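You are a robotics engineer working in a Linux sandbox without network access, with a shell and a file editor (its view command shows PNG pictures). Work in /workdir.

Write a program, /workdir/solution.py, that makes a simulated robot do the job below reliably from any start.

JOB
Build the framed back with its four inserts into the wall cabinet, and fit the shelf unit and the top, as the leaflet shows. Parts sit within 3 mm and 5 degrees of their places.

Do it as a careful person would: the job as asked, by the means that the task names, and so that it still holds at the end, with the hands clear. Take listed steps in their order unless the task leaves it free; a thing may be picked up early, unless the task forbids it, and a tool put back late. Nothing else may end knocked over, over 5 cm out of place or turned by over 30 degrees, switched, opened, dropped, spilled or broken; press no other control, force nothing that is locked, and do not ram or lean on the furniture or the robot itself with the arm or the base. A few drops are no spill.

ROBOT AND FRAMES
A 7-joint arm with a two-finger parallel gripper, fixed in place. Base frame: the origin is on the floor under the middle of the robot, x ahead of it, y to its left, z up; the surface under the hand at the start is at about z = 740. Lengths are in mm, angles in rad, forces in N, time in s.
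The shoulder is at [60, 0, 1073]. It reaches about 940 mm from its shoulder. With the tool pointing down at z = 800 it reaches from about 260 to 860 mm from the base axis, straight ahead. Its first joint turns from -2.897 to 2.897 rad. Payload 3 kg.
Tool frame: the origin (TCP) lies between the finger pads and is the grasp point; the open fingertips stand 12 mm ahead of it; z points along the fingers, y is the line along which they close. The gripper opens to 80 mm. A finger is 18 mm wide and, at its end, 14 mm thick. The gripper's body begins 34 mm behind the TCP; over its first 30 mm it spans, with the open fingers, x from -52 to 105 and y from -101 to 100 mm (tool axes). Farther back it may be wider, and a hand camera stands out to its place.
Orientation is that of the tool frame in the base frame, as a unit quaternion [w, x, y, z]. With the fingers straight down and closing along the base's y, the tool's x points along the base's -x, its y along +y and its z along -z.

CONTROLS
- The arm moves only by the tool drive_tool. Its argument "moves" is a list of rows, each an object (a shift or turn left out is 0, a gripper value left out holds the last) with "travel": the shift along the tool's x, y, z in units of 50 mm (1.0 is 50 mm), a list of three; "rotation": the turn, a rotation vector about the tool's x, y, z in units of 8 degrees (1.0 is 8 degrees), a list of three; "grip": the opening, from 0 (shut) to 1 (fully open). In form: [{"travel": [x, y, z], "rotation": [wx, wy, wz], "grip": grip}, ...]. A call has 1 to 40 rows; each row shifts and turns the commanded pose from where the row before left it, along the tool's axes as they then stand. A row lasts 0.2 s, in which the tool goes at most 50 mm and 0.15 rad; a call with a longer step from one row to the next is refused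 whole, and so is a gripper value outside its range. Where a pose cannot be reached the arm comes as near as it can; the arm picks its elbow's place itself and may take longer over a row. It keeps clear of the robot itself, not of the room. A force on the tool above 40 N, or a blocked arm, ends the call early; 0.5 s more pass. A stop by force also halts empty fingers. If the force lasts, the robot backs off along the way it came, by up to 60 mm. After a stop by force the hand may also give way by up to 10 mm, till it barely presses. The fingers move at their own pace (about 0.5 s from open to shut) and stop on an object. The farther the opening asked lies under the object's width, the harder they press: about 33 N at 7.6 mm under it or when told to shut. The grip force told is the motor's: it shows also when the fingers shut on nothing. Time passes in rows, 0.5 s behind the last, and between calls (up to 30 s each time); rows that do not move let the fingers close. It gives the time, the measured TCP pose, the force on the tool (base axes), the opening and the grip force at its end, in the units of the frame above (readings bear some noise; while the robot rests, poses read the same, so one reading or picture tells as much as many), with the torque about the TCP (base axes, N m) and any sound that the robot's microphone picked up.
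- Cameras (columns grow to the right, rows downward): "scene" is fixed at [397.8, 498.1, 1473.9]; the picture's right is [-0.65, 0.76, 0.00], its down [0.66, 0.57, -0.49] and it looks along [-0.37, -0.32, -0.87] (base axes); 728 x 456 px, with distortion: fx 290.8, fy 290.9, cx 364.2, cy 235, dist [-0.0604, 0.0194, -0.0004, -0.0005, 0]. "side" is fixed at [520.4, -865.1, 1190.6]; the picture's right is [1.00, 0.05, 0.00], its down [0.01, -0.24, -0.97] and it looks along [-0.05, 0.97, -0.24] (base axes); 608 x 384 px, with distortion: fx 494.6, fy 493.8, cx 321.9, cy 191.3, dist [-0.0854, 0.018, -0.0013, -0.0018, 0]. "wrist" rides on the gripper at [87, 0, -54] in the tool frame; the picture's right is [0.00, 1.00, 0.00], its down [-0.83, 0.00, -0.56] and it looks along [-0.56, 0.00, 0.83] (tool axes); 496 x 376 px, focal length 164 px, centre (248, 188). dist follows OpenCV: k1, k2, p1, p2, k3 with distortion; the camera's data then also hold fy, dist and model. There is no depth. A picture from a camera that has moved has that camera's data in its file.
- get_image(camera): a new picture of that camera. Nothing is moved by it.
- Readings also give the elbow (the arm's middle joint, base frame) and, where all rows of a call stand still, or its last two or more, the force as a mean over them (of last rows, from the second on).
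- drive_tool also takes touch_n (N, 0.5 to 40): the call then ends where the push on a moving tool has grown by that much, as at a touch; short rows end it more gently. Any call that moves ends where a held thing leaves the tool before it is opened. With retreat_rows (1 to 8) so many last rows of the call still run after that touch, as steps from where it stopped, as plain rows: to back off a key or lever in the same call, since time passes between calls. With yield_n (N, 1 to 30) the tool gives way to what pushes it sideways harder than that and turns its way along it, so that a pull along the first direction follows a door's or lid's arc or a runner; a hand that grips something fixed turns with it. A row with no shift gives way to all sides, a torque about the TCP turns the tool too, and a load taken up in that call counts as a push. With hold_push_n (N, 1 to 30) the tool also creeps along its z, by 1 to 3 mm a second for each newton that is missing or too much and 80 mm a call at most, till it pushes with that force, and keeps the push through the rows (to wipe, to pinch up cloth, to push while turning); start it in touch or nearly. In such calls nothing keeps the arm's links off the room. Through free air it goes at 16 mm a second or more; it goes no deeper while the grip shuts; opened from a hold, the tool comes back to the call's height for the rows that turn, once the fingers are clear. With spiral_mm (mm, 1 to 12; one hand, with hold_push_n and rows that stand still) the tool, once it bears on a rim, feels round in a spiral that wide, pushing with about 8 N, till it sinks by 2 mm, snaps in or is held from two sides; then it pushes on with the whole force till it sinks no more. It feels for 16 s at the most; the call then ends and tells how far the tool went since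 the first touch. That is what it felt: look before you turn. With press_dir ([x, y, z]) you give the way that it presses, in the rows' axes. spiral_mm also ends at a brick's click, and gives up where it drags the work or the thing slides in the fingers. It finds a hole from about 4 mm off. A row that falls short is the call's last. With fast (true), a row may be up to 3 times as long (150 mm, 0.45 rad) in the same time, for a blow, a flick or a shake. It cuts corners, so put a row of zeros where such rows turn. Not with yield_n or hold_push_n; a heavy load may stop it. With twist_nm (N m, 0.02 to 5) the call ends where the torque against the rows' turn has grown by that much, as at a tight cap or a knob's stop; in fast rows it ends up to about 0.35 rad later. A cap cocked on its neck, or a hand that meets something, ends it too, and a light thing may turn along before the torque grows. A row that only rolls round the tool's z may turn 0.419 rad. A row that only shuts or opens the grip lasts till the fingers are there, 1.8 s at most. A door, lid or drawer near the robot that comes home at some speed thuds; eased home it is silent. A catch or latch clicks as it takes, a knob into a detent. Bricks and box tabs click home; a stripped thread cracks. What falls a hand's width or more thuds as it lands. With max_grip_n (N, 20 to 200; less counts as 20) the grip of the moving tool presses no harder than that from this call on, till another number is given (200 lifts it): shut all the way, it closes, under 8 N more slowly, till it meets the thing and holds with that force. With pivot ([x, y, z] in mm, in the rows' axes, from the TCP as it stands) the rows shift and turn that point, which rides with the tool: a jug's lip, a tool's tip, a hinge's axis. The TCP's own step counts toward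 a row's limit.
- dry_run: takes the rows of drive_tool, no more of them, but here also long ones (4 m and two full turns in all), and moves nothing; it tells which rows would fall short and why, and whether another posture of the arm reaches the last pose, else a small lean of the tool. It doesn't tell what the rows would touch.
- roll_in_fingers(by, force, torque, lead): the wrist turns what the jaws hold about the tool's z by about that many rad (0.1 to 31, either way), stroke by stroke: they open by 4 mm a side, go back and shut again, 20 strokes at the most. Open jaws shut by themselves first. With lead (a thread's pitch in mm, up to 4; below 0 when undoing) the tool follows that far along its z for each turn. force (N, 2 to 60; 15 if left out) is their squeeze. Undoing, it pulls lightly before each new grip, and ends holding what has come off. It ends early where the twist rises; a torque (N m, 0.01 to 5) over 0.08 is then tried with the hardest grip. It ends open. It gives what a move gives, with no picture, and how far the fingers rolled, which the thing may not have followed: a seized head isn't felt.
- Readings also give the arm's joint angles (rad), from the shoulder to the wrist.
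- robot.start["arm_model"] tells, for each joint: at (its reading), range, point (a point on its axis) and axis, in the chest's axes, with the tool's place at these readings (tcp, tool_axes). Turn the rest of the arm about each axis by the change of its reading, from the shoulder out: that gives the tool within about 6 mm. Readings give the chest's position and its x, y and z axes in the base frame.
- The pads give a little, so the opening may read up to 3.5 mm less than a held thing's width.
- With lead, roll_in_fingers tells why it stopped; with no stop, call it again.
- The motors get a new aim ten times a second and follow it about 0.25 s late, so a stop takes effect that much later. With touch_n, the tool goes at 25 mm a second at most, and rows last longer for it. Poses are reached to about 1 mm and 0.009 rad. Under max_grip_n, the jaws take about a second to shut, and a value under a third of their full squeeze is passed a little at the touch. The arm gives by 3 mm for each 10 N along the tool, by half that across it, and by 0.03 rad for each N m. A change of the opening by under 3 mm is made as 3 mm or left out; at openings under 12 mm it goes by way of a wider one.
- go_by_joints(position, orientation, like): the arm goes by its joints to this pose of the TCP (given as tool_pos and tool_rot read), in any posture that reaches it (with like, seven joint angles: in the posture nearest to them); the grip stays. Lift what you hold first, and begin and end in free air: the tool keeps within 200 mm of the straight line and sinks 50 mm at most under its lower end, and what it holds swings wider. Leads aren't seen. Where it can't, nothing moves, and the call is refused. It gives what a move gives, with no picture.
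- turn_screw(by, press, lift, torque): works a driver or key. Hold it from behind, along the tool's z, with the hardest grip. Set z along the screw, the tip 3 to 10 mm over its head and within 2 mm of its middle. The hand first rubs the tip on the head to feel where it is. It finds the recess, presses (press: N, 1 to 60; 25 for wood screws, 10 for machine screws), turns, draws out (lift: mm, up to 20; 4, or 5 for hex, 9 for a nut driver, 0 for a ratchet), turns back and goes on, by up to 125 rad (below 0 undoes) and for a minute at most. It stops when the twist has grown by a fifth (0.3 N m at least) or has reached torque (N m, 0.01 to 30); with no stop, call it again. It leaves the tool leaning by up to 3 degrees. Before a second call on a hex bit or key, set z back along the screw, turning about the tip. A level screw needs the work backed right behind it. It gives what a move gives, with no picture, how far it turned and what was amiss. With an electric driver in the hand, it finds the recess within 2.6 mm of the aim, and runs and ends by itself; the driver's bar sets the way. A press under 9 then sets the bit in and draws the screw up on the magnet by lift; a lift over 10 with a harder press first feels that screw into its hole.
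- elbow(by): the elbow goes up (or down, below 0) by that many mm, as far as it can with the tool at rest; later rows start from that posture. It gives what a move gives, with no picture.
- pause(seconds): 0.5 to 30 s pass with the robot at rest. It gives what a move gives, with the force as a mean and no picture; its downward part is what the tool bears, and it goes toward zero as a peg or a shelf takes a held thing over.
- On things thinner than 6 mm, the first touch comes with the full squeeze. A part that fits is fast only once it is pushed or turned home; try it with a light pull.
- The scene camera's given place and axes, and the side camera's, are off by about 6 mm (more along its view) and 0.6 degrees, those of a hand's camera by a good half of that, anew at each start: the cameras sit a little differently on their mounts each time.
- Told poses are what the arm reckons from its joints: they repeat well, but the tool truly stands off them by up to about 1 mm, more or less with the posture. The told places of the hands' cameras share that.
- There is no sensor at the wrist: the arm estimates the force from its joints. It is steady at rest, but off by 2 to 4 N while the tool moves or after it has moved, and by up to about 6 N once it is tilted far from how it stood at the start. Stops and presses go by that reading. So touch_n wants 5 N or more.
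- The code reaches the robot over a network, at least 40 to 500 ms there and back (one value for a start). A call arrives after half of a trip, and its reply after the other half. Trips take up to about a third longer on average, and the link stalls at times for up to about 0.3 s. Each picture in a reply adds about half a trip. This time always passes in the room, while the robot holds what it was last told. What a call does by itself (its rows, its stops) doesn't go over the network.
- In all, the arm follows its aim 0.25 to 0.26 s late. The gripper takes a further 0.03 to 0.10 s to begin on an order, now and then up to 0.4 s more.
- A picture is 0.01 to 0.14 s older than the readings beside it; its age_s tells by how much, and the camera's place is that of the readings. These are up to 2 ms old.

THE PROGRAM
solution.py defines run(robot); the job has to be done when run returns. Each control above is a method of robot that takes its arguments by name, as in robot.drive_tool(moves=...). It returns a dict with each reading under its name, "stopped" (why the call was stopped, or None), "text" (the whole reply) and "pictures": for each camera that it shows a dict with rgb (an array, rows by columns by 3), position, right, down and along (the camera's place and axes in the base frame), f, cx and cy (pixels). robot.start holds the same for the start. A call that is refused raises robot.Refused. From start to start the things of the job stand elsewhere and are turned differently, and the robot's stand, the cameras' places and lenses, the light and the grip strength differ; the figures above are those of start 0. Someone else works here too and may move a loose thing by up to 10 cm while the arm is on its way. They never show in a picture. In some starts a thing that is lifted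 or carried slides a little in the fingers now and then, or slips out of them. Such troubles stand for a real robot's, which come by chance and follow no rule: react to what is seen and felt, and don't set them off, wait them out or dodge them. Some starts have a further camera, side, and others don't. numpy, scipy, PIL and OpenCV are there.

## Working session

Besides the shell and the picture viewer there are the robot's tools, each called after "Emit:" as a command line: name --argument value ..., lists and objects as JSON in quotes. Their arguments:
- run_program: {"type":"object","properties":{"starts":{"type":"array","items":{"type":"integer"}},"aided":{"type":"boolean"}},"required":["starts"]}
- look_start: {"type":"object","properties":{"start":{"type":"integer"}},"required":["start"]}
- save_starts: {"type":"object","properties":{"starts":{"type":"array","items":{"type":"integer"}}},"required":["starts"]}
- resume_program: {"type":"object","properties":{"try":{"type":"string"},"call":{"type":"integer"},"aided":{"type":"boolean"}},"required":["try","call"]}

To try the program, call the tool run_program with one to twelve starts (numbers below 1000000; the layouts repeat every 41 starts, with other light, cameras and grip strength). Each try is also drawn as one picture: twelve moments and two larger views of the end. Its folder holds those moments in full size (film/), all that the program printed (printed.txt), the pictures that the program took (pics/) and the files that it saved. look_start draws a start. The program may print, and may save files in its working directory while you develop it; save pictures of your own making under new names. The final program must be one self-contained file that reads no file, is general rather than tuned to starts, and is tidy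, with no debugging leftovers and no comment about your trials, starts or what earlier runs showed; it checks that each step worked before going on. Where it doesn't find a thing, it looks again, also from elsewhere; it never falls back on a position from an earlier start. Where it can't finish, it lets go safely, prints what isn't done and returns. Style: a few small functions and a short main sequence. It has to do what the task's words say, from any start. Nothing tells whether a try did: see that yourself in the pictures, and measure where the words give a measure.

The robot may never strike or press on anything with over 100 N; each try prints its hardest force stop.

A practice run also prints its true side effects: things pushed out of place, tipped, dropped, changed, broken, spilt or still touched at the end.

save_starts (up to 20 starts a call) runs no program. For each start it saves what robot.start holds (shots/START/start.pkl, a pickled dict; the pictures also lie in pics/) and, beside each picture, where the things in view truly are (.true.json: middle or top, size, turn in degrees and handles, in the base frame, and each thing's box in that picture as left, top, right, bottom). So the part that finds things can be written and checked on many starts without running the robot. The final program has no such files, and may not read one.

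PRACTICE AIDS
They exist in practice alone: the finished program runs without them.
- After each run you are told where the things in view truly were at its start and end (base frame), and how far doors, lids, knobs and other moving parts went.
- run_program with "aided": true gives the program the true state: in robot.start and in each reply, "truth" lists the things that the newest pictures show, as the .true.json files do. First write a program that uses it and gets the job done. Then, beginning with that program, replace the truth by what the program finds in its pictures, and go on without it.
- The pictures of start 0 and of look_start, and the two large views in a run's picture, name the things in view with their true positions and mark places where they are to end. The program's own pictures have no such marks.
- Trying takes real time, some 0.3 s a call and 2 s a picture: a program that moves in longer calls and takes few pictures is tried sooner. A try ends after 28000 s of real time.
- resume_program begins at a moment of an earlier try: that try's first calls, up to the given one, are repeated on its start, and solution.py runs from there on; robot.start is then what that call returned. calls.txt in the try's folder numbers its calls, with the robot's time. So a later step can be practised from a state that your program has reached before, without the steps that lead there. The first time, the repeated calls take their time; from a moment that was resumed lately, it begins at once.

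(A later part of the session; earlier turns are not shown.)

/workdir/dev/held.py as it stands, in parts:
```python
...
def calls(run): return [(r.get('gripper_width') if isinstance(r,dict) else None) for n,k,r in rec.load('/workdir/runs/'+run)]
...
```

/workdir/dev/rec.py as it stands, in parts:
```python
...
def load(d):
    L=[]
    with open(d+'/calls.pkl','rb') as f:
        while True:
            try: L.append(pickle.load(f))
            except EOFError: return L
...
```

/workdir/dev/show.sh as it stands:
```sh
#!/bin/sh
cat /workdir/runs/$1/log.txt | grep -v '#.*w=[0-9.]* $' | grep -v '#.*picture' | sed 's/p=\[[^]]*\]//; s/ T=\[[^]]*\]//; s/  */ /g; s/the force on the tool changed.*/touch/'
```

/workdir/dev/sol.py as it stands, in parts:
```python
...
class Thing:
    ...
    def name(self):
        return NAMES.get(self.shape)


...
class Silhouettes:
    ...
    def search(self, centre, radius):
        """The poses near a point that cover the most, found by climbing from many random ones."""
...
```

```bash
cd /workdir && cat dev/t92.py dev/t93.py dev/t97.py; grep -n 'picture' runs/036_start326/log.txt | tail -22 | cut -c1-150
```

```text
from dv import *
run=sys.argv[1]; step=int(sys.argv[2]); which=eval(sys.argv[3]); cols=int(sys.argv[4]); sc_=float(sys.argv[5])
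a,sc=state(run); vs=views_of(run,a.mount,True); ids=step_pics(run,step); print(len(ids),ids)
ids=[ids[k] for k in which if k<len(ids)]
sheet([vs[i].image.astype('u1')[:330] for i in ids],ids,cols,scale=sc_)
"""overlay of the load's model at each observe of a step: RUN STEP 'range' cols x0 x1"""
from rp import *
def capture(run,step,n1=10**6):
    L=open(f'/workdir/runs/{run}/log.txt').read().split('\n'); i=next(i for i,l in enumerate(L) if l.startswith(f'STEP {step} '))
    n0=int(L[i-1].split()[-1]); r=Fake(run,n0,n1); arm=Arm(r); scene=rec.restore(arm,f'/workdir/runs/{run}/state{n0}.pkl')[0]
    out=[]; o0,i0=sol.observe,sol.install
    def obs(arm,seat,scene,*e,**k):
        before=arm.load.place; v=o0(arm,seat,scene,*e,**k)
        out.append(dict(n=r.n,view=v,load=Thing(arm.load.shape,arm.load.pose),place=arm.load.place,before=before,scene=[Thing(t.shape,t.pose) for t in scene],seat=Thing(seat.shape,seat.pose),earlier=e,k=k)); return v
    def inst(*a): i0(*a); raise End
    sol.observe,sol.install=obs,inst
    with contextlib.redirect_stdout(io.StringIO()):
        try: build(arm,FRAME+FILLING,scene)
        except (End,Trouble): pass
    sol.observe,sol.install=o0,i0
    return out
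if __name__=='__main__':
    run,step,which=sys.argv[1],int(sys.argv[2]),eval(sys.argv[3]); C=capture(run,step); ims=[];lab=[]
    for k in which:
        c=C[k]; box=(222,60,274,310); z=5
        a=draw(c['view'],[],z=z,box=box); b=draw(c['view'],[c['load']]+[t for t in c['scene'] if t.shape in (*POSTS,) ],c['scene']+[c['load']],z=z,box=box)
        ims+= [a,b] if len(sys.argv)>4 else [b]; lab+=[c['n']]*(1+(len(sys.argv)>4))
    sheet(ims,lab,len(ims))
from t93 import *
def wire(v,things,z,box,cols):
    im=cv2.resize(v.image.clip(0,255).astype('u1'),None,fx=z,fy=z,interpolation=cv2.INTER_CUBIC)
    for t,col in zip(things,cols):
        P=apply(t.pose,t.shape.points+0.03*t.shape.outward); ok=v.unhidden(P,things)
        for p in v.pixels(apply(inv(v.camera),P[ok])): cv2.circle(im,(int((p[0]+.5)*z*16-8),int((p[1]+.5)*z*16-8)),10,col,-1,cv2.LINE_AA,4)
    return im[box[1]*z:box[3]*z,box[0]*z:box[2]*z]
run,step,which=sys.argv[1],int(sys.argv[2]),eval(sys.argv[3]); box=eval(sys.argv[4]); z=int(sys.argv[5]); C=capture(run,step); ims=[];lab=[]
print([c['n'] for c in C])
for k in which:
    c=C[k]; T=[c['load']]+[t for t in c['scene'] if t.shape in (BOTTOM_RAIL,CARCASS)]
    ims+=[wire(c['view'],[],z,box,[]),wire(c['view'],T,z,box,[(0,255,255),(255,0,0),(0,255,0),(0,255,0)])]; lab+=[c['n']]*2
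sheet(ims,lab,len(ims))
592:  #406 picture
598:  #409 picture
608:  #414 picture
618:  #421 picture
626:  #425 picture
631:  #430 picture
635:  #433 picture
650:  #445 picture
654:  #449 picture
658:  #452 picture
668:  #460 picture
670:  #463 picture
675:  #467 picture
687:  #478 picture
693:  #481 picture
703:  #486 picture
715:  #492 picture
730:  #500 picture
740:  #507 picture
744:  #510 picture
748:  #513 picture
752:  #516 picture
```

```bash
cd /workdir && sed -n 640,700p runs/036_start326/log.txt | cut -c1-190; cd dev && python3 t92.py 036_start326 6 'range(5,18)' 3 1.0
```

```text
  #436 drive t=737.1 p=[381.9, 541.0, 764.5] F=[-1.0, -1.7, -4.4] T=[-0.07, 0.07, -0.02] w=11.8 
  #437 drive t=739.4 p=[407.0, 566.5, 764.4] F=[-0.1, 1.4, -0.4] T=[-0.23, -0.02, -0.04] w=11.8 
  #438 drive t=740.4 p=[407.0, 566.3, 764.3] F=[-0.8, 0.5, -3.0] T=[-0.28, 0.06, -0.06] w=16.8 
  #439 drive t=741.6 p=[407.2, 566.6, 793.9] F=[0.0, 0.9, -1.8] T=[-0.24, 0.07, -0.04] w=16.8 
  #440 drive t=742.6 p=[406.8, 566.2, 843.5] F=[-1.5, -0.6, -1.4] T=[-0.02, -0.12, -0.19] w=16.8 
   hold middle rail 6.6 [-25.   0. -25.   0.  24.   0.] [0. 0. 0. 0. 0. 0.]
  #441 drive t=744.1 p=[407.0, 566.5, 844.0] F=[0.1, 0.6, -1.2] T=[-0.14, 0.04, -0.21] w=16.8 
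   travel 40 3 [0, 0]
  #442 go_by t=746.3 p=[342.7, 459.9, 1199.7] F=[0.8, -0.6, -2.9] T=[-0.12, 0.15, -0.06] w=16.8 
  #443 go_by t=749.4 p=[420.9, 481.5, 1002.6] F=[1.5, 1.5, -1.5] T=[-0.19, -0.02, -0.05] w=16.8 
  #445 picture
   travel 35 3 [0, 0]
  #446 go_by t=753.9 p=[337.5, 463.5, 1199.9] F=[-1.1, 0.2, -4.1] T=[-0.17, 0.02, -0.02] w=16.8 
  #447 go_by t=755.6 p=[388.9, 548.3, 853.9] F=[-0.4, 0.7, -2.1] T=[-0.24, -0.09, 0.04] w=16.8 
  #449 picture
   watch [('carcass', 0.84), ('top', 0.66), ('top rail', 0.98), ('middle rail', 0.94)]
   far fit 0.94 [ 0.51 -0.17  0.48  0.03  0.    0.03]
  #450 drive t=759.8 p=[389.2, 548.9, 805.1] F=[1.0, 2.4, -2.2] T=[-0.42, 0.08, 0.09] w=16.8 
  #452 picture
   near fit 0.96 [-0.14  0.2  -0.1   0.02 -0.01 -0.09]
  #453 drive t=763.7 p=[389.6, 548.8, 764.8] F=[-0.7, -0.8, -3.8] T=[-0.08, -0.09, 0.08] w=16.8 
  #454 drive t=764.6 p=[389.6, 548.7, 765.0] F=[0.8, 0.4, -2.7] T=[-0.11, -0.05, -0.05] w=11.8 stopped in row 1: the force on the tool passed its limit at 
   gripped 11.8 [-0.05 -0.27 -0.21 -0.07 -0.02 -0.06]
  #455 drive t=766.4 p=[390.1, 548.9, 795.0] F=[-2.0, -1.1, -2.9] T=[-0.08, -0.24, -0.19] w=12.0 
  #456 drive t=767.6 p=[389.6, 548.9, 855.6] F=[-1.1, 0.3, -4.1] T=[-0.21, 0.02, -0.09] w=12.0 
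   travel 36 3 [0, 0]
  #457 go_by t=769.5 p=[338.4, 463.3, 1200.7] F=[0.2, -0.9, -3.4] T=[-0.08, 0.18, -0.15] w=12.0 
  #458 go_by t=771.8 p=[461.2, 286.6, 1019.7] F=[-0.3, -1.8, -3.9] T=[0.15, 0.08, -0.11] w=12.0 
  #460 picture
  #461 drive t=774.0 p=[460.4, 287.8, 1000.4] F=[-0.9, -0.8, -5.6] T=[0.06, 0.28, 0.03] w=12.0 
  #463 picture
   fit middle rail 0.43 [ 0.    0.26  0.01 -0.    0.   -0.11] 0.54 [  0.    -0.09 -19.79   0.01  -6.14  -0.14]
   fit carcass 0.84 [-0.38 -0.01  0.23 -0.   -0.   -0.  ] 0.84 [-0.38 -0.02  0.24 -0.   -0.   -0.  ]
  #464 drive t=778.3 p=[469.8, 292.2, 989.2] F=[-1.1, -0.2, -1.5] T=[-0.07, 0.03, 0.01] w=12.0 
  #465 drive t=779.5 p=[469.6, 292.2, 977.3] F=[0.1, -0.7, -1.9] T=[-0.09, 0.1, 0.05] w=12.0 
  #467 picture
   fit middle rail 0.57 [ 0.   -0.17 -0.01 -0.02 -0.01 -0.85] 0.79 [ 0.   -0.25  0.33  0.05 -6.64 -0.52]
   fit carcass 0.87 [ 0.07  0.05 -0.08 -0.   -0.    0.  ] 0.87 [ 0.07  0.05 -0.09 -0.   -0.    0.  ]
  #468 drive t=782.4 p=[469.5, 292.4, 976.9] F=[-0.3, -2.4, -2.2] T=[0.15, 0.07, -0.15] w=12.0 
  #469 drive t=783.8 p=[469.3, 292.2, 961.2] F=[-3.0, -0.5, -2.4] T=[0.11, -0.17, 0.15] w=12.0 
  #470 drive t=785.0 p=[472.3, 289.8, 961.3] F=[-0.9, -0.7, -6.3] T=[0.11, 0.29, 0.09] w=12.0 
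  #471 drive t=786.5 p=[470.6, 291.5, 956.4] F=[-0.5, -0.7, -4.8] T=[0.19, 0.19, 0.04] w=12.0 
  #472 drive t=787.9 p=[470.3, 292.5, 947.4] F=[-0.9, -1.9, -3.9] T=[0.2, 0.12, -0.04] w=12.0 
  #473 drive t=789.0 p=[470.9, 292.8, 947.2] F=[0.2, -0.4, -2.0] T=[0.07, 0.02, 0.01] w=12.0 
  #474 drive t=790.0 p=[471.5, 294.8, 945.9] F=[0.8, 0.3, -4.1] T=[0.06, 0.29, 0.04] w=12.0 
  #475 drive t=791.6 p=[458.4, 280.2, 946.8] F=[-1.4, -1.0, -3.5] T=[0.23, 0.03, -0.08] w=11.8 
  #476 drive t=792.6 p=[457.4, 280.2, 945.3] F=[-0.4, -0.6, -3.3] T=[0.29, 0.09, -0.03] w=11.8 
  #478 picture
   fit middle rail 0.43 [-0.   -1.42  0.   -0.15  0.    0.29] 0.58 [ -0.     0.96 -22.72   0.24  -4.3    0.13]
   fit carcass 0.91 [ 0.25  0.52  0.2  -0.   -0.    0.08] 0.90 [ 0.28  0.58  0.22 -0.   -0.    0.11]
   thread 74.8 [ 3.07  0.84 41.93  0.31 -4.32  0.14] left 51.3
  #479 drive t=795.8 p=[459.0, 278.3, 956.1] F=[-0.5, -0.7, -3.6] T=[0.23, 0.12, -0.1] w=11.8 
   at [ 0.  0. 55.  0.  0.  0.] [ 0.33  0.18 54.61  0.07 -0.    0.24] 
  #481 picture
   fit middle rail 0.54 [-0.    0.62 -0.02  0.15 -0.    0.03] 0.67 [-0.    0.23 -8.47  0.08 -2.63 -0.1 ]
   fit carcass 0.89 [-0.11 -0.16 -0.24 -0.   -0.   -0.04] 0.89 [-0.12 -0.2  -0.23 -0.   -0.   -0.05]
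   end [ 3.5   1.   45.2   0.2  -2.67  0.11] left 51.0
  #482 drive t=799.2 p=[458.6, 278.1, 927.9] F=[-2.8, -1.1, -1.3] T=[0.17, -0.21, -0.17] w=11.8 
   at [ 0.  0. 18.  0.  0.  0.] [-0.03 -0.19 18.11 -0.26 -0.13  0.07] 
  #483 drive t=800.5 p=[458.9, 278.0, 925.3] F=[-1.7, -0.5, -4.1] T=[0.32, -0.01, 0.03] w=11.8 
   at [ 0.  0. 15.  0.  0.  0.] [ 0.26 -0.05 15.51 -0.26 -0.13  0.07] 
18 [425, 430, 433, 445, 449, 452, 460, 463, 467, 478, 481, 486, 492, 500, 507, 510, 513, 516]
```

View /workdir/tmp/a.png

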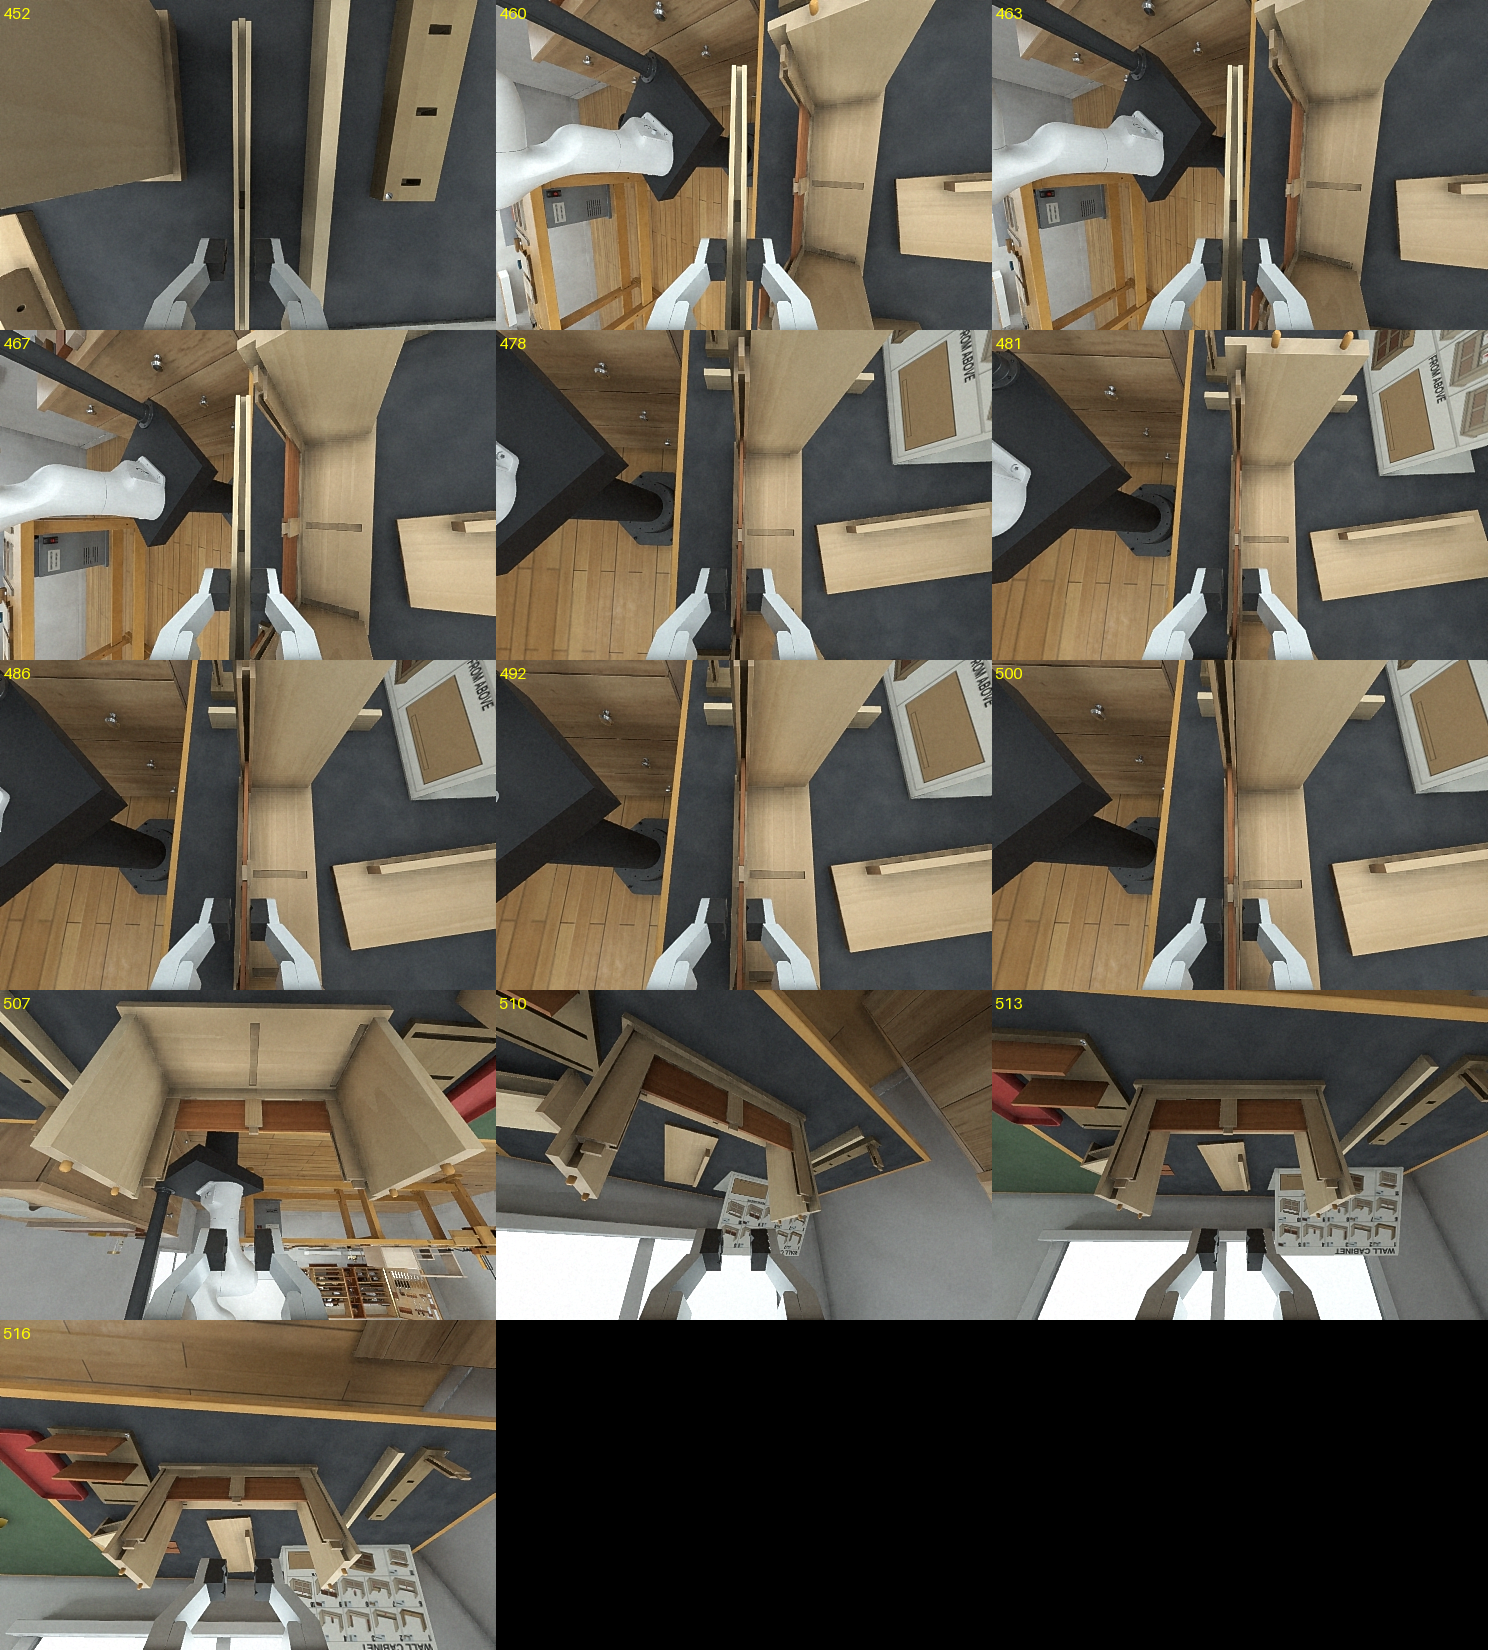

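```bash
cd /workdir && grep -H 'passed its limit' runs/0[23]*/log.txt | cut -c1-260 | tail -40; sed -n 1,60p dev/rec.py 2>/dev/null | head -80
```

```text
runs/023_start71/log.txt:  #30 go_by t=82.7 p=[329.6, 464.4, 954.3] F=[-1.1, -1.3, 6.3] T=[-0.21, -0.14, 0.05] w=80.0 the force on the tool passed its limit at 86 N (the readings
runs/023_start71/log.txt:! step 0 the arm was stopped: the force on the tool passed its limit at 86 N (the readings are from after the stop); the commanded pose is now the measured one
runs/024_start86/log.txt:  #81 go_by t=146.9 p=[12.7, 686.8, 859.5] F=[-0.2, -0.7, -0.7] T=[0.06, -0.13, -0.08] w=16.7 the force on the tool passed its limit at 49 N (the readings
runs/024_start86/log.txt:Not done, as the arm was stopped: the force on the tool passed its limit at 49 N (the readings are from after the stop); the commanded pose is now the measured one. Still to fit: bottom rail, stile, stile, muntin, insert, insert, middl
runs/031_start5/log.txt:  #337 drive t=604.6 p=[630.8, 329.7, 756.6] F=[0.1, 0.6, 0.6] T=[0.06, 0.01, -0.05] w=0.0 stopped in row 24: the force on the tool passed its limit at
runs/036_start326/log.txt:  #454 drive t=764.6 p=[389.6, 548.7, 765.0] F=[0.8, 0.4, -2.7] T=[-0.11, -0.05, -0.05] w=11.8 stopped in row 1: the force on the tool passed its limit at 
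"""Dev wrapper: records every call and reply."""
import os; os.environ['OMP_NUM_THREADS']='1'
import sys,pickle,time,traceback,numpy as np
np.set_printoptions(suppress=True,precision=2,linewidth=170)
class Rec:
    def __init__(s,robot):
        s.robot=robot; s.start=robot.start; s.Refused=robot.Refused; s.f=open('calls.pkl','wb'); s.n=0; s.t0=time.time(); s.wait=0
        pickle.dump(('start',{},dict(robot.start)),s.f)
    def __getattr__(s,name):
        def call(**kw):
            t=time.time(); s.n+=1
            try: r=getattr(s.robot,name)(**kw)
            except s.Refused as e:
                pickle.dump((name,kw,str(e)),s.f); print(f'  #{s.n} {name} REFUSED',e); raise
            s.wait+=time.time()-t
            pickle.dump((name,kw,dict(r)),s.f); s.f.flush()
            if name not in('get_image','pause'):
                print(f"""  #{s.n} {name[:5]} t={r.get('clock')} p={r.get('tool_pos')} F={r.get("wrist_force")} T={r.get("torque")} w={r.get('gripper_width')} {(r.get('stopped') or '')[:60]}""")
            elif name=='get_image': print(f'  #{s.n} picture')
            return r
        return call
def wrap(fn,robot):
    out=sys.stdout; sys.stdout=open('log.txt','w',buffering=1); r=Rec(robot)
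    try: fn(r)
    except Exception: traceback.print_exc(file=sys.stdout); print(traceback.format_exc()[-300:],file=out)
    print('real %.0f s, waiting %.0f s, %d calls'%(time.time()-r.t0,r.wait,r.n))
    sys.stdout=out
    print(''.join(l for l in open('log.txt') if l.startswith(('!','real','Not done')))[-600:])
def load(d):
    L=[]
    with open(d+'/calls.pkl','rb') as f:
        while True:
            try: L.append(pickle.load(f))
            except EOFError: return L
def save(robot,arm,scene,**extra):
    """state for resume_program, by call number"""
    idx=lambda c: None if c is None else 'arm' if c is arm else scene.index(c)
    one=lambda t: t and (t.name,t.place,idx(t.carrier))
    pickle.dump(dict(v=2,mount=arm.mount,aim=arm.aim,load=one(arm.load),home=one(arm.home),scene=[one(t) for t in scene],extra=extra),open(f'state{robot.n}.pkl','wb'))
    print('== state',robot.n)
def restore(arm,path):
    import sol
    SH={v:k for k,v in sol.NAMES.items()}
    S=pickle.load(open(path,'rb')); arm.mount[:]=S['mount']; arm.aim=S['aim']
    if 'v' not in S:
        scene=[sol.Thing(SH[n],T) for n,T,d in S['scene']]
        for t,(n,T,d) in zip(scene,S['scene']):
            if d.get('seat') is not None: t.carrier,t.place=scene[0],d['seat']
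            elif t.shape in sol.FLAT:
                t.carrier=[r for r in scene if r.shape is (sol.INSERT_RACK if t.shape is sol.INSERT else sol.POST_RACK)][0]; t.pose=T
                t.place=min((p for s,p in sol.CONTENTS[t.carrier.shape]),key=lambda p:np.linalg.norm((p-t.place)[:3,3]))
        return scene,S['extra']
    scene=[sol.Thing(SH[n],T) for n,T,c in S['scene']]
    car=lambda c: None if c is None else arm if c=='arm' else scene[c]
    for t,(n,T,c) in zip(scene,S['scene']): t.carrier=car(c)
    arm.load,arm.home=[x and sol.Thing(SH[x[0]],x[1],car(x[2])) for x in (S['load'],S['home'])]
    return scene,S['extra']
```

```bash
cd /workdir && sed -n 450,460p runs/036_start326/calls.txt | cut -c1-400; ls runs/034_start250; grep -n -i 'stop' runs/034_start250/calls.txt | grep -v touch | head
```

```text
450 759.8 s drive_tool
451 761.0 s pause
452 761.1 s get_image
453 763.7 s drive_tool
454 764.6 s drive_tool
455 766.4 s drive_tool
456 767.6 s drive_tool
457 769.5 s go_by_joints
458 771.8 s go_by_joints
459 772.9 s pause
460 773.1 s get_image
calls.txt
film
film.png
pics
printed.txt
solution.py
```

```bash
cd /workdir/dev && python3 -c "
import rec
L=rec.load('../runs/036_start326')
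for n in (435,436,453,454,455,456):
    r=L[n][2]; print(n,L[n][1] if len(str(L[n][1]))<100 else '', r['grip_force'], r['gripper_width'], r['stopped'])
print(L[454][2]['text'])
"; cat ../runs/034_start250/printed.txt; ls ../runs/034_start250/pics | wc -l
```

```text
435 {'moves': [{'grip': 0.0}]} 34.0 11.8 None
436  33.5 11.8 None
453  0.1 16.8 None
454 {'moves': [{'grip': 0.0}]} 34.1 11.8 stopped in row 1: the force on the tool passed its limit at 40 N (the readings are from after the stop); the commanded pose is now the measured one
455  0.7 12.0 None
456  0.8 12.0 None
clock: 764.6
tool_pos: [389.6, 548.7, 765.0]
tool_rot: [-0.191, -0.374, 0.904, -0.079]
wrist_force: [0.8, 0.4, -2.7]
mean force: [-0.97, -1.01, -0.38]
torque: [-0.11, -0.05, -0.05]
gripper_width: 11.8
grip_force: 34.1
joint angles: [0.96, 0.946, 0.061, 1.379, 0.042, 1.227, 0.199]
elbow: [230.1, 252.1, 1191.1]
joints allow a turn about the tool's z of: [2.094, -4.189]
chest position: [-0.1, -0.0, 1073.0]
chest axes: [[1.0, 0.0, 0.0], [0.0, 1.0, 0.0], [0.0, 0.0, 1.0]]
hardest press of base, trunk or arm so far: 61 N
stops so far: 9, the hardest at 40 N
stopped in row 1: the force on the tool passed its limit at 40 N (the readings are from after the stop); the commanded pose is now the measured one
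Not done, as the middle rail cannot be picked up. Still to fit: middle rail, shelf unit, muntin, insert, insert, top rail, top.
346
```

```bash
cd /workdir && dev/show.sh 036_start290 | sed -n '/STEP 6/,$p' | cut -c1-170 | grep -v '^ middle rail\|^ at \|fit carcass' | head -150
```

```text
STEP 6 middle rail
 hold middle rail 4.4 [-25. 0. -25. 0. 12. 0.] [0. 0. 0. 0. 0. 0.]
 travel 40 2 [0, 0]
 travel 37 2 [0, 80]
 watch [('carcass', 0.84), ('top', 0.6), ('middle rail', 0.88), ('top rail', 0.98)]
 far fit 0.89 [ 0.05 -0.19 -0.15 -0.02 0.01 -0.1 ]
 near fit 0.85 [ 0.07 -0.07 0.21 -0.02 0.05 0.03]
 gripped 11.8 [-0.24 0.55 0.68 0.06 0. -0.18]
 #318 drive t=565.4 F=[0.9, 0.5, -3.0] w=0.0 stopped in row 2: the held thing left the tool; the commande
! dropped middle rail at [350.42 462.18 844.34] home [350.95 462.25 754.14]
 travel 36 2 [20, 0]
 travel 40 2 [0, 0]
 travel 40 2 [0, 0]
 watch [('carcass', 0.7), ('top', 0.84), ('top rail', 0.97)]
! found again middle rail [ 5.94 6.47 6.85 89.69 8.67 8.74] [0. 1. 0.]
 travel 33 2 [0, 40]
 travel 35 3 [40, 0]
 travel 40 3 [0, 0]
 travel 29 3 [0, 0]
! measured middle rail [ 6.2 6.36 6.41 89.69 8.61 8.67] [-0. 1. 0.]
 shift middle rail 3.1 [-115.5 8.4 -14. 90. 0. -0. ] [0. 0. 0. 0. 0. 0.] [ 5.92 -0.45 1.31 0.01 -25. 0.01] 0.5
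 travel 40 2 [0, 0]
 travel 31 2 [0, 0]
 watch [('top', 0.69), ('top rail', 0.97), ('middle rail', 0.96)]
 far fit 0.82 [ 0.68 -0.01 0.01 -0.01 0.13 -0.05]
 near fit 0.95 [-0.19 -0.01 0.12 -0. -0.05 -0.01]
 gripped 27.0 [-0.17 -0.31 -0.4 -0.08 0.03 0.21]
 hold middle rail 1.6 [-58.5 11.34 -14. 85.58 32.85 32.85] [0. 0. 0. 0. 0. 0.]
 travel 32 3 [0, 0]
 travel 26 2 [0, 0]
 watch [('carcass', 0.79), ('top rail', 0.98), ('middle rail', 0.93)]
 far fit 0.91 [-0.99 0.29 -0.24 0. -0.02 -0.01]
 near fit 0.94 [ 0.01 -0.05 0.03 0. 0.07 0.04]
 gripped 27.4 [ 0.03 -0.08 0.58 0.04 0.01 0.05]
 travel 40 3 [0, 0]
 fit middle rail 0.68 [ 0.47 0.82 0.27 1.41 -1.55 0.01] 0.69 [ 0.59 0.95 1.02 1.57 -1.71 0. ]
 fit middle rail 0.78 [ 0.09 0.21 -0.17 -0.02 -0.03 0.02] 0.76 [-0.06 -0. -0.95 0.51 -0.5 0.05]
 #392 drive t=691.1 F=[0.5, 1.0, -1.8] w=27.0 stopped in row 5: touch
 #394 drive t=696.0 F=[1.0, 0.9, -2.7] w=27.0 stopped in row 4: touch
 fit middle rail 0.74 [-0.01 -0.07 -0.19 -0.29 0.38 0.01] 0.76 [-0. -0.1 -1.51 -0.08 0.2 0. ]
 end [ 0.11 0.99 3.94 0.42 -0.17 0.23] left 4.0
 RETRY
 #400 drive t=702.3 F=[-0.4, -0.2, -2.1] w=27.0 stopped in row 4: touch
 #402 drive t=707.4 F=[1.2, 1.9, -1.4] w=27.0 stopped in row 4: touch
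 fit middle rail 0.75 [-0.07 -0.16 0.06 0.04 0.08 -0. ] 0.75 [-0.15 -0.25 0.75 -0.05 0.16 -0.01]
 end [ 0.39 -0.55 4.18 0.09 -0.38 -0.23] left 4.2
 RETRY
 #408 drive t=713.6 F=[0.4, -0.2, -2.0] w=27.0 stopped in row 4: touch
 #410 drive t=718.6 F=[0.7, 0.9, -3.4] w=27.0 stopped in row 4: touch
 fit middle rail 0.75 [-0.03 0.02 -0.06 0.06 0.01 0.01] 0.75 [-0.11 -0.07 -0.44 0.14 -0.06 0.01]
 end [ 0.24 0.41 3.99 -0.07 -0.26 0.33] left 4.0
 RETRY
 #416 drive t=724.6 F=[0.4, 1.2, -2.9] w=27.0 stopped in row 4: touch
 #418 drive t=729.7 F=[1.7, 0.5, -3.1] w=27.0 stopped in row 4: touch
 fit middle rail 0.74 [-0.06 -0.11 0.03 0.02 0.01 -0.01] 0.75 [-0.02 -0.06 -1.47 -0.16 0.18 0. ]
 end [ 1.12 -0.86 3.64 -0.1 0.16 -0.17] left 3.7
 RETRY
! withdraw
 travel 40 2 [40, 0]
 fit middle rail 0.76 [-0.04 0.04 -0.32 -0.66 0.59 0.01] 0.77 [ 0.3 0.43 -1.03 -0.69 0.6 0.01]
 fit middle rail 0.80 [ 0.15 0.19 -0.16 -0.05 0.01 0.03] 0.77 [ 0.12 0.13 -0.25 0.32 -0.32 0.03]
 #436 drive t=747.4 F=[0.5, 0.9, -1.4] w=27.0 stopped in row 4: touch
 #438 drive t=752.4 F=[1.0, 0.0, -2.5] w=27.0 stopped in row 3: touch
 fit middle rail 0.77 [-0.14 -0.09 -0.16 -0.25 0.4 0. ] 0.77 [-0.21 -0.17 -0.73 -0.14 0.3 0.01]
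 end [ 0.06 -0.45 2.99 0.16 -0.09 0.02] left 3.0
 RETRY
 #444 drive t=758.5 F=[0.6, -0.4, -2.2] w=27.0 stopped in row 4: touch
 fit middle rail 0.74 [-0.11 -0.07 0.06 -0.03 -0.02 0. ] 0.80 [-0.17 -0.13 0.05 -0.04 -0.01 0. ]
 end [-1.11 0.76 2.8 -0.36 0.2 0. ] left 2.9
 RETRY
 #452 drive t=770.4 F=[0.8, 1.0, -2.3] w=27.0 stopped in row 5: touch
 #454 drive t=775.4 F=[0.4, 1.3, -2.4] w=27.0 stopped in row 3: touch
 fit middle rail 0.80 [-0.04 -0.2 0. -0.22 0.29 -0. ] 0.81 [ 0.13 -0.05 -0. -0.37 0.45 -0. ]
 end [-0.14 -0.86 2.87 -0.04 0.09 -0.06] left 2.9
 RETRY
 #460 drive t=781.6 F=[0.1, 1.9, -1.7] w=27.0 stopped in row 5: touch
 #462 drive t=786.5 F=[-0.6, 1.3, -2.6] w=27.0 stopped in row 3: touch
 fit middle rail 0.81 [-0. -0.03 0. -0.04 0.04 -0. ] 0.81 [ 0.08 0.05 -0.01 -0.09 0.1 -0. ]
 end [ 1.73 -0.75 2.8 0.29 -0. 0. ] left 2.8
 RETRY
 #468 drive t=793.0 F=[0.9, 2.1, -2.1] w=27.0 stopped in row 4: touch
 #470 drive t=798.0 F=[0.5, 0.8, -2.8] w=27.0 stopped in row 3: touch
 fit middle rail 0.79 [-0.01 -0.02 -0. -0.09 0.1 -0. ] 0.79 [ 0.14 0.11 -0. -0.18 0.19 -0. ]
 end [-2.48 0.15 2.8 -0.07 0.03 0.02] left 2.8
 RETRY
! put back
 travel 37 3 [0, 0]
 fit middle rail 0.98 [ 0.04 -0.06 0.14 -0.29 0.45 -0.03] 0.98 [ 0.04 -0.06 -0.04 -0.4 0.55 -0.03]
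 fit middle rail 0.98 [-0.01 0.01 0.04 -0.01 0.02 0.01] 0.98 [-0.01 0.01 0.08 0. 0. 0.01]
 #488 drive t=821.6 F=[2.1, 1.7, 1.7] w=27.0 stopped in row 5: touch
 fit middle rail 0.98 [-0. 0. 0.11 -0.16 0.25 0.01] 0.98 [-0. 0. 0.05 -0.19 0.31 0.01]
 end [ 0.64 -0.02 0.55 -0.22 0.34 0.11] left 1.4
 hold middle rail 1.5 [-58.5 11.34 -14. 85.58 32.85 32.85] [0. 0. 0. 0. 0. 0.]
 travel 32 3 [0, 0]
 travel 27 2 [0, 0]
 watch [('carcass', 0.79), ('top rail', 0.98), ('middle rail', 0.93)]
 far fit 0.89 [-2.41 0.31 0.41 0.01 0.07 0.01]
 near fit 0.94 [-0.06 0.17 -0.13 0. 0.04 -0.04]
 gripped 27.0 [-0.26 -0.25 -0.16 -0.07 -0.04 0.27]
 travel 40 3 [0, 0]
 fit middle rail 0.66 [ 0.66 0.87 0.03 1.19 -1.27 0. ] 0.71 [ 0.79 1.09 3.27 1.43 -1.56 0. ]
 fit middle rail 0.76 [-0.01 0.07 -0.1 0.03 -0.06 0.01] 0.76 [ 0.48 0.62 -10.69 -0.44 0.36 0.01]
 #522 drive t=867.6 F=[1.3, 1.0, -2.3] w=27.0 stopped in row 5: touch
 #524 drive t=872.6 F=[1.9, -0.5, -2.3] w=27.0 stopped in row 4: touch
 fit middle rail 0.74 [-0.11 -0.04 -0.06 -0.09 0.16 -0. ] 0.74 [-0.21 -0.12 -0.22 -0.04 0.1 -0. ]
 end [ 0.38 0.51 2.96 0.25 -0.26 -0.28] left 3.0
 RETRY
 #530 drive t=879.0 F=[-0.8, 1.0, -1.8] w=27.0 stopped in row 5: touch
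 #532 drive t=884.1 F=[1.5, -0.1, -2.3] w=27.0 stopped in row 3: touch
 fit middle rail 0.76 [-0.05 -0.11 -0.02 -0.06 0.05 0. ] 0.75 [-0.16 -0.21 -1.78 -0.03 0.01 -0. ]
 end [ 0.04 -0.99 2.59 0.45 0.1 -0.24] left 2.7
 RETRY
 #538 drive t=890.4 F=[0.5, 1.1, -2.6] w=27.0 stopped in row 4: touch
 fit middle rail 0.75 [-0.05 -0.02 -0.04 0.03 -0.02 -0. ] 0.75 [-0.26 -0.2 -0.44 0.19 -0.19 0. ]
 end [-0.1 1.42 2.46 -0.16 0.08 0.18] left 2.5
 RETRY
 #546 drive t=901.6 F=[-1.3, 0.4, -0.2] w=27.0 stopped in row 4: touch
 #548 drive t=906.7 F=[1.8, 1.3, -2.4] w=27.0 stopped in row 3: touch
 fit middle rail 0.73 [-0.09 -0.19 0.31 0.21 -0.1 -0. ] 0.75 [-0.17 -0.29 0.31 -0.08 0.18 -0.01]
 end [ 0.58 -0.68 2.87 -0.06 -0.05 0.25] left 2.9
 RETRY
! withdraw
 travel 40 2 [40, 0]
 fit middle rail 0.74 [-0.22 -0.05 -0.21 -0.59 0.44 0.01] 0.75 [-0.05 0.2 -0.5 -0.63 0.45 0.01]
 fit middle rail 0.80 [-0.07 0.01 -0.13 0.03 -0.06 0.01] 0.79 [-0.13 -0.07 -1.35 0.25 -0.25 0.02]
 #566 drive t=924.4 F=[0.6, 0.7, -1.1] w=27.0 stopped in row 4: touch
 fit middle rail 0.75 [ 0.09 -0.11 -0.16 -0.15 0.27 -0. ] 0.76 [ 0.12 -0.1 -1.02 -0.02 0.17 -0. ]
 end [-0.75 0.73 1.92 -0.12 0.07 0.35] left 2.0
! stood up middle rail 3
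 hold middle rail 1.9 [-105.5 0. -20. 0. 42. 0. ] [0. 0. 0. 0. 0. 0.]
 travel 32 2 [20, 0]
 watch [('carcass', 0.65), ('top', 0.85)]
 far fit 0.78 [ 0.14 0.13 -0.11 -0.2 0.01 0.05]
 near fit 0.77 [-0.02 -0.33 0.18 -0.05 0.03 0.13]
 gripped 12.2 [-0. 0.1 0.18 0.23 -0.23 0.04]
 #585 drive t=953.5 F=[2.4, 0.0, -0.9] w=0.0 stopped in row 2: the held thing left the tool; the commande
! dropped middle rail at [658.95 60.95 961.9 ] home [659.15 61.52 872.32]
 travel 40 2 [0, 0]
 travel 40 2 [0, 0]
 travel 40 2 [0, 0]
 watch [('carcass', 0.75), ('top', 0.82), ('shelf unit', 0.78)]
 travel 40 2 [0, 0]
 travel 40 2 [0, 0]
 travel 40 2 [0, 0]
 watch [('carcass', 0.72), ('top', 0.87), ('shelf unit', 0.8), ('top rail', 0.92)]
 travel 40 2 [0, 0]
 travel 40 2 [0, 0]
 travel 40 2 [0, 0]
 watch [('carcass', 0.7), ('top', 0.87), ('shelf unit', 0.81), ('top rail', 0.91)]
Not done, as the middle rail is not found. Still to fit: middle rail, shelf unit, muntin, insert, insert, top rail, top.
```

```bash
cd /workdir/dev && cat > t98.py <<'E'
import rec,glob,re,sys,pickle
for d in sorted(glob.glob('../runs/%s*'%sys.argv[1])):
    try: f=open(d+'/calls.pkl','rb')
    except: continue
    n=-1; last=None; out=[]
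    while True:
        try: name,kw,r=pickle.load(f)
        except Exception: break
        n+=1
        if isinstance(r,dict):
            m=re.search(r'hardest press of base, trunk or arm so far: (\d+)',r.get('text',''))
            if m and m.group(1)!=last: last=m.group(1); out.append((n,name[:5],last))
    print(d[8:],n,out)
E
python3 t98.py 036; python3 t98.py 035;  python3 t98.py 033
```

```text
036_start290 614 []
036_start291 649 []
036_start299 740 []
036_start305 584 []
036_start307 615 []
036_start313 688 []
036_start319 809 []
036_start321 585 []
036_start323 629 []
036_start324 65 []
036_start325 1354 []
036_start326 517 [(208, 'drive', '46'), (210, 'drive', '47'), (234, 'drive', '61')]
035_start250 647 []
035_start257 554 []
035_start259 627 []
035_start266 689 []
035_start267 594 []
035_start268 590 []
035_start269 603 []
035_start271 551 []
035_start272 23 []
035_start276 650 []
035_start278 394 []
035_start281 664 []
033_start205 566 []
033_start206 561 []
033_start207 582 []
033_start210 597 []
033_start211 591 []
033_start213 572 []
033_start215 605 []
033_start217 559 []
033_start220 662 []
033_start221 996 []
033_start223 597 []
033_start224 563 []
```

```bash
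cd /workdir/dev && python3 t92.py 036_start290 6 'range(-11,0)' 3 1.0
```

```text
60 [307, 311, 314, 323, 326, 329, 333, 338, 342, 346, 350, 353, 356, 368, 371, 374, 382, 385, 389, 396, 404, 412, 420, 426, 429, 433, 440, 448, 456, 464, 472, 478, 481, 485, 490, 498, 501, 504, 512, 515, 519, 526, 534, 542, 550, 556, 559, 563, 570, 578, 581, 589, 592, 595, 598, 601, 604, 607, 610, 613]
```

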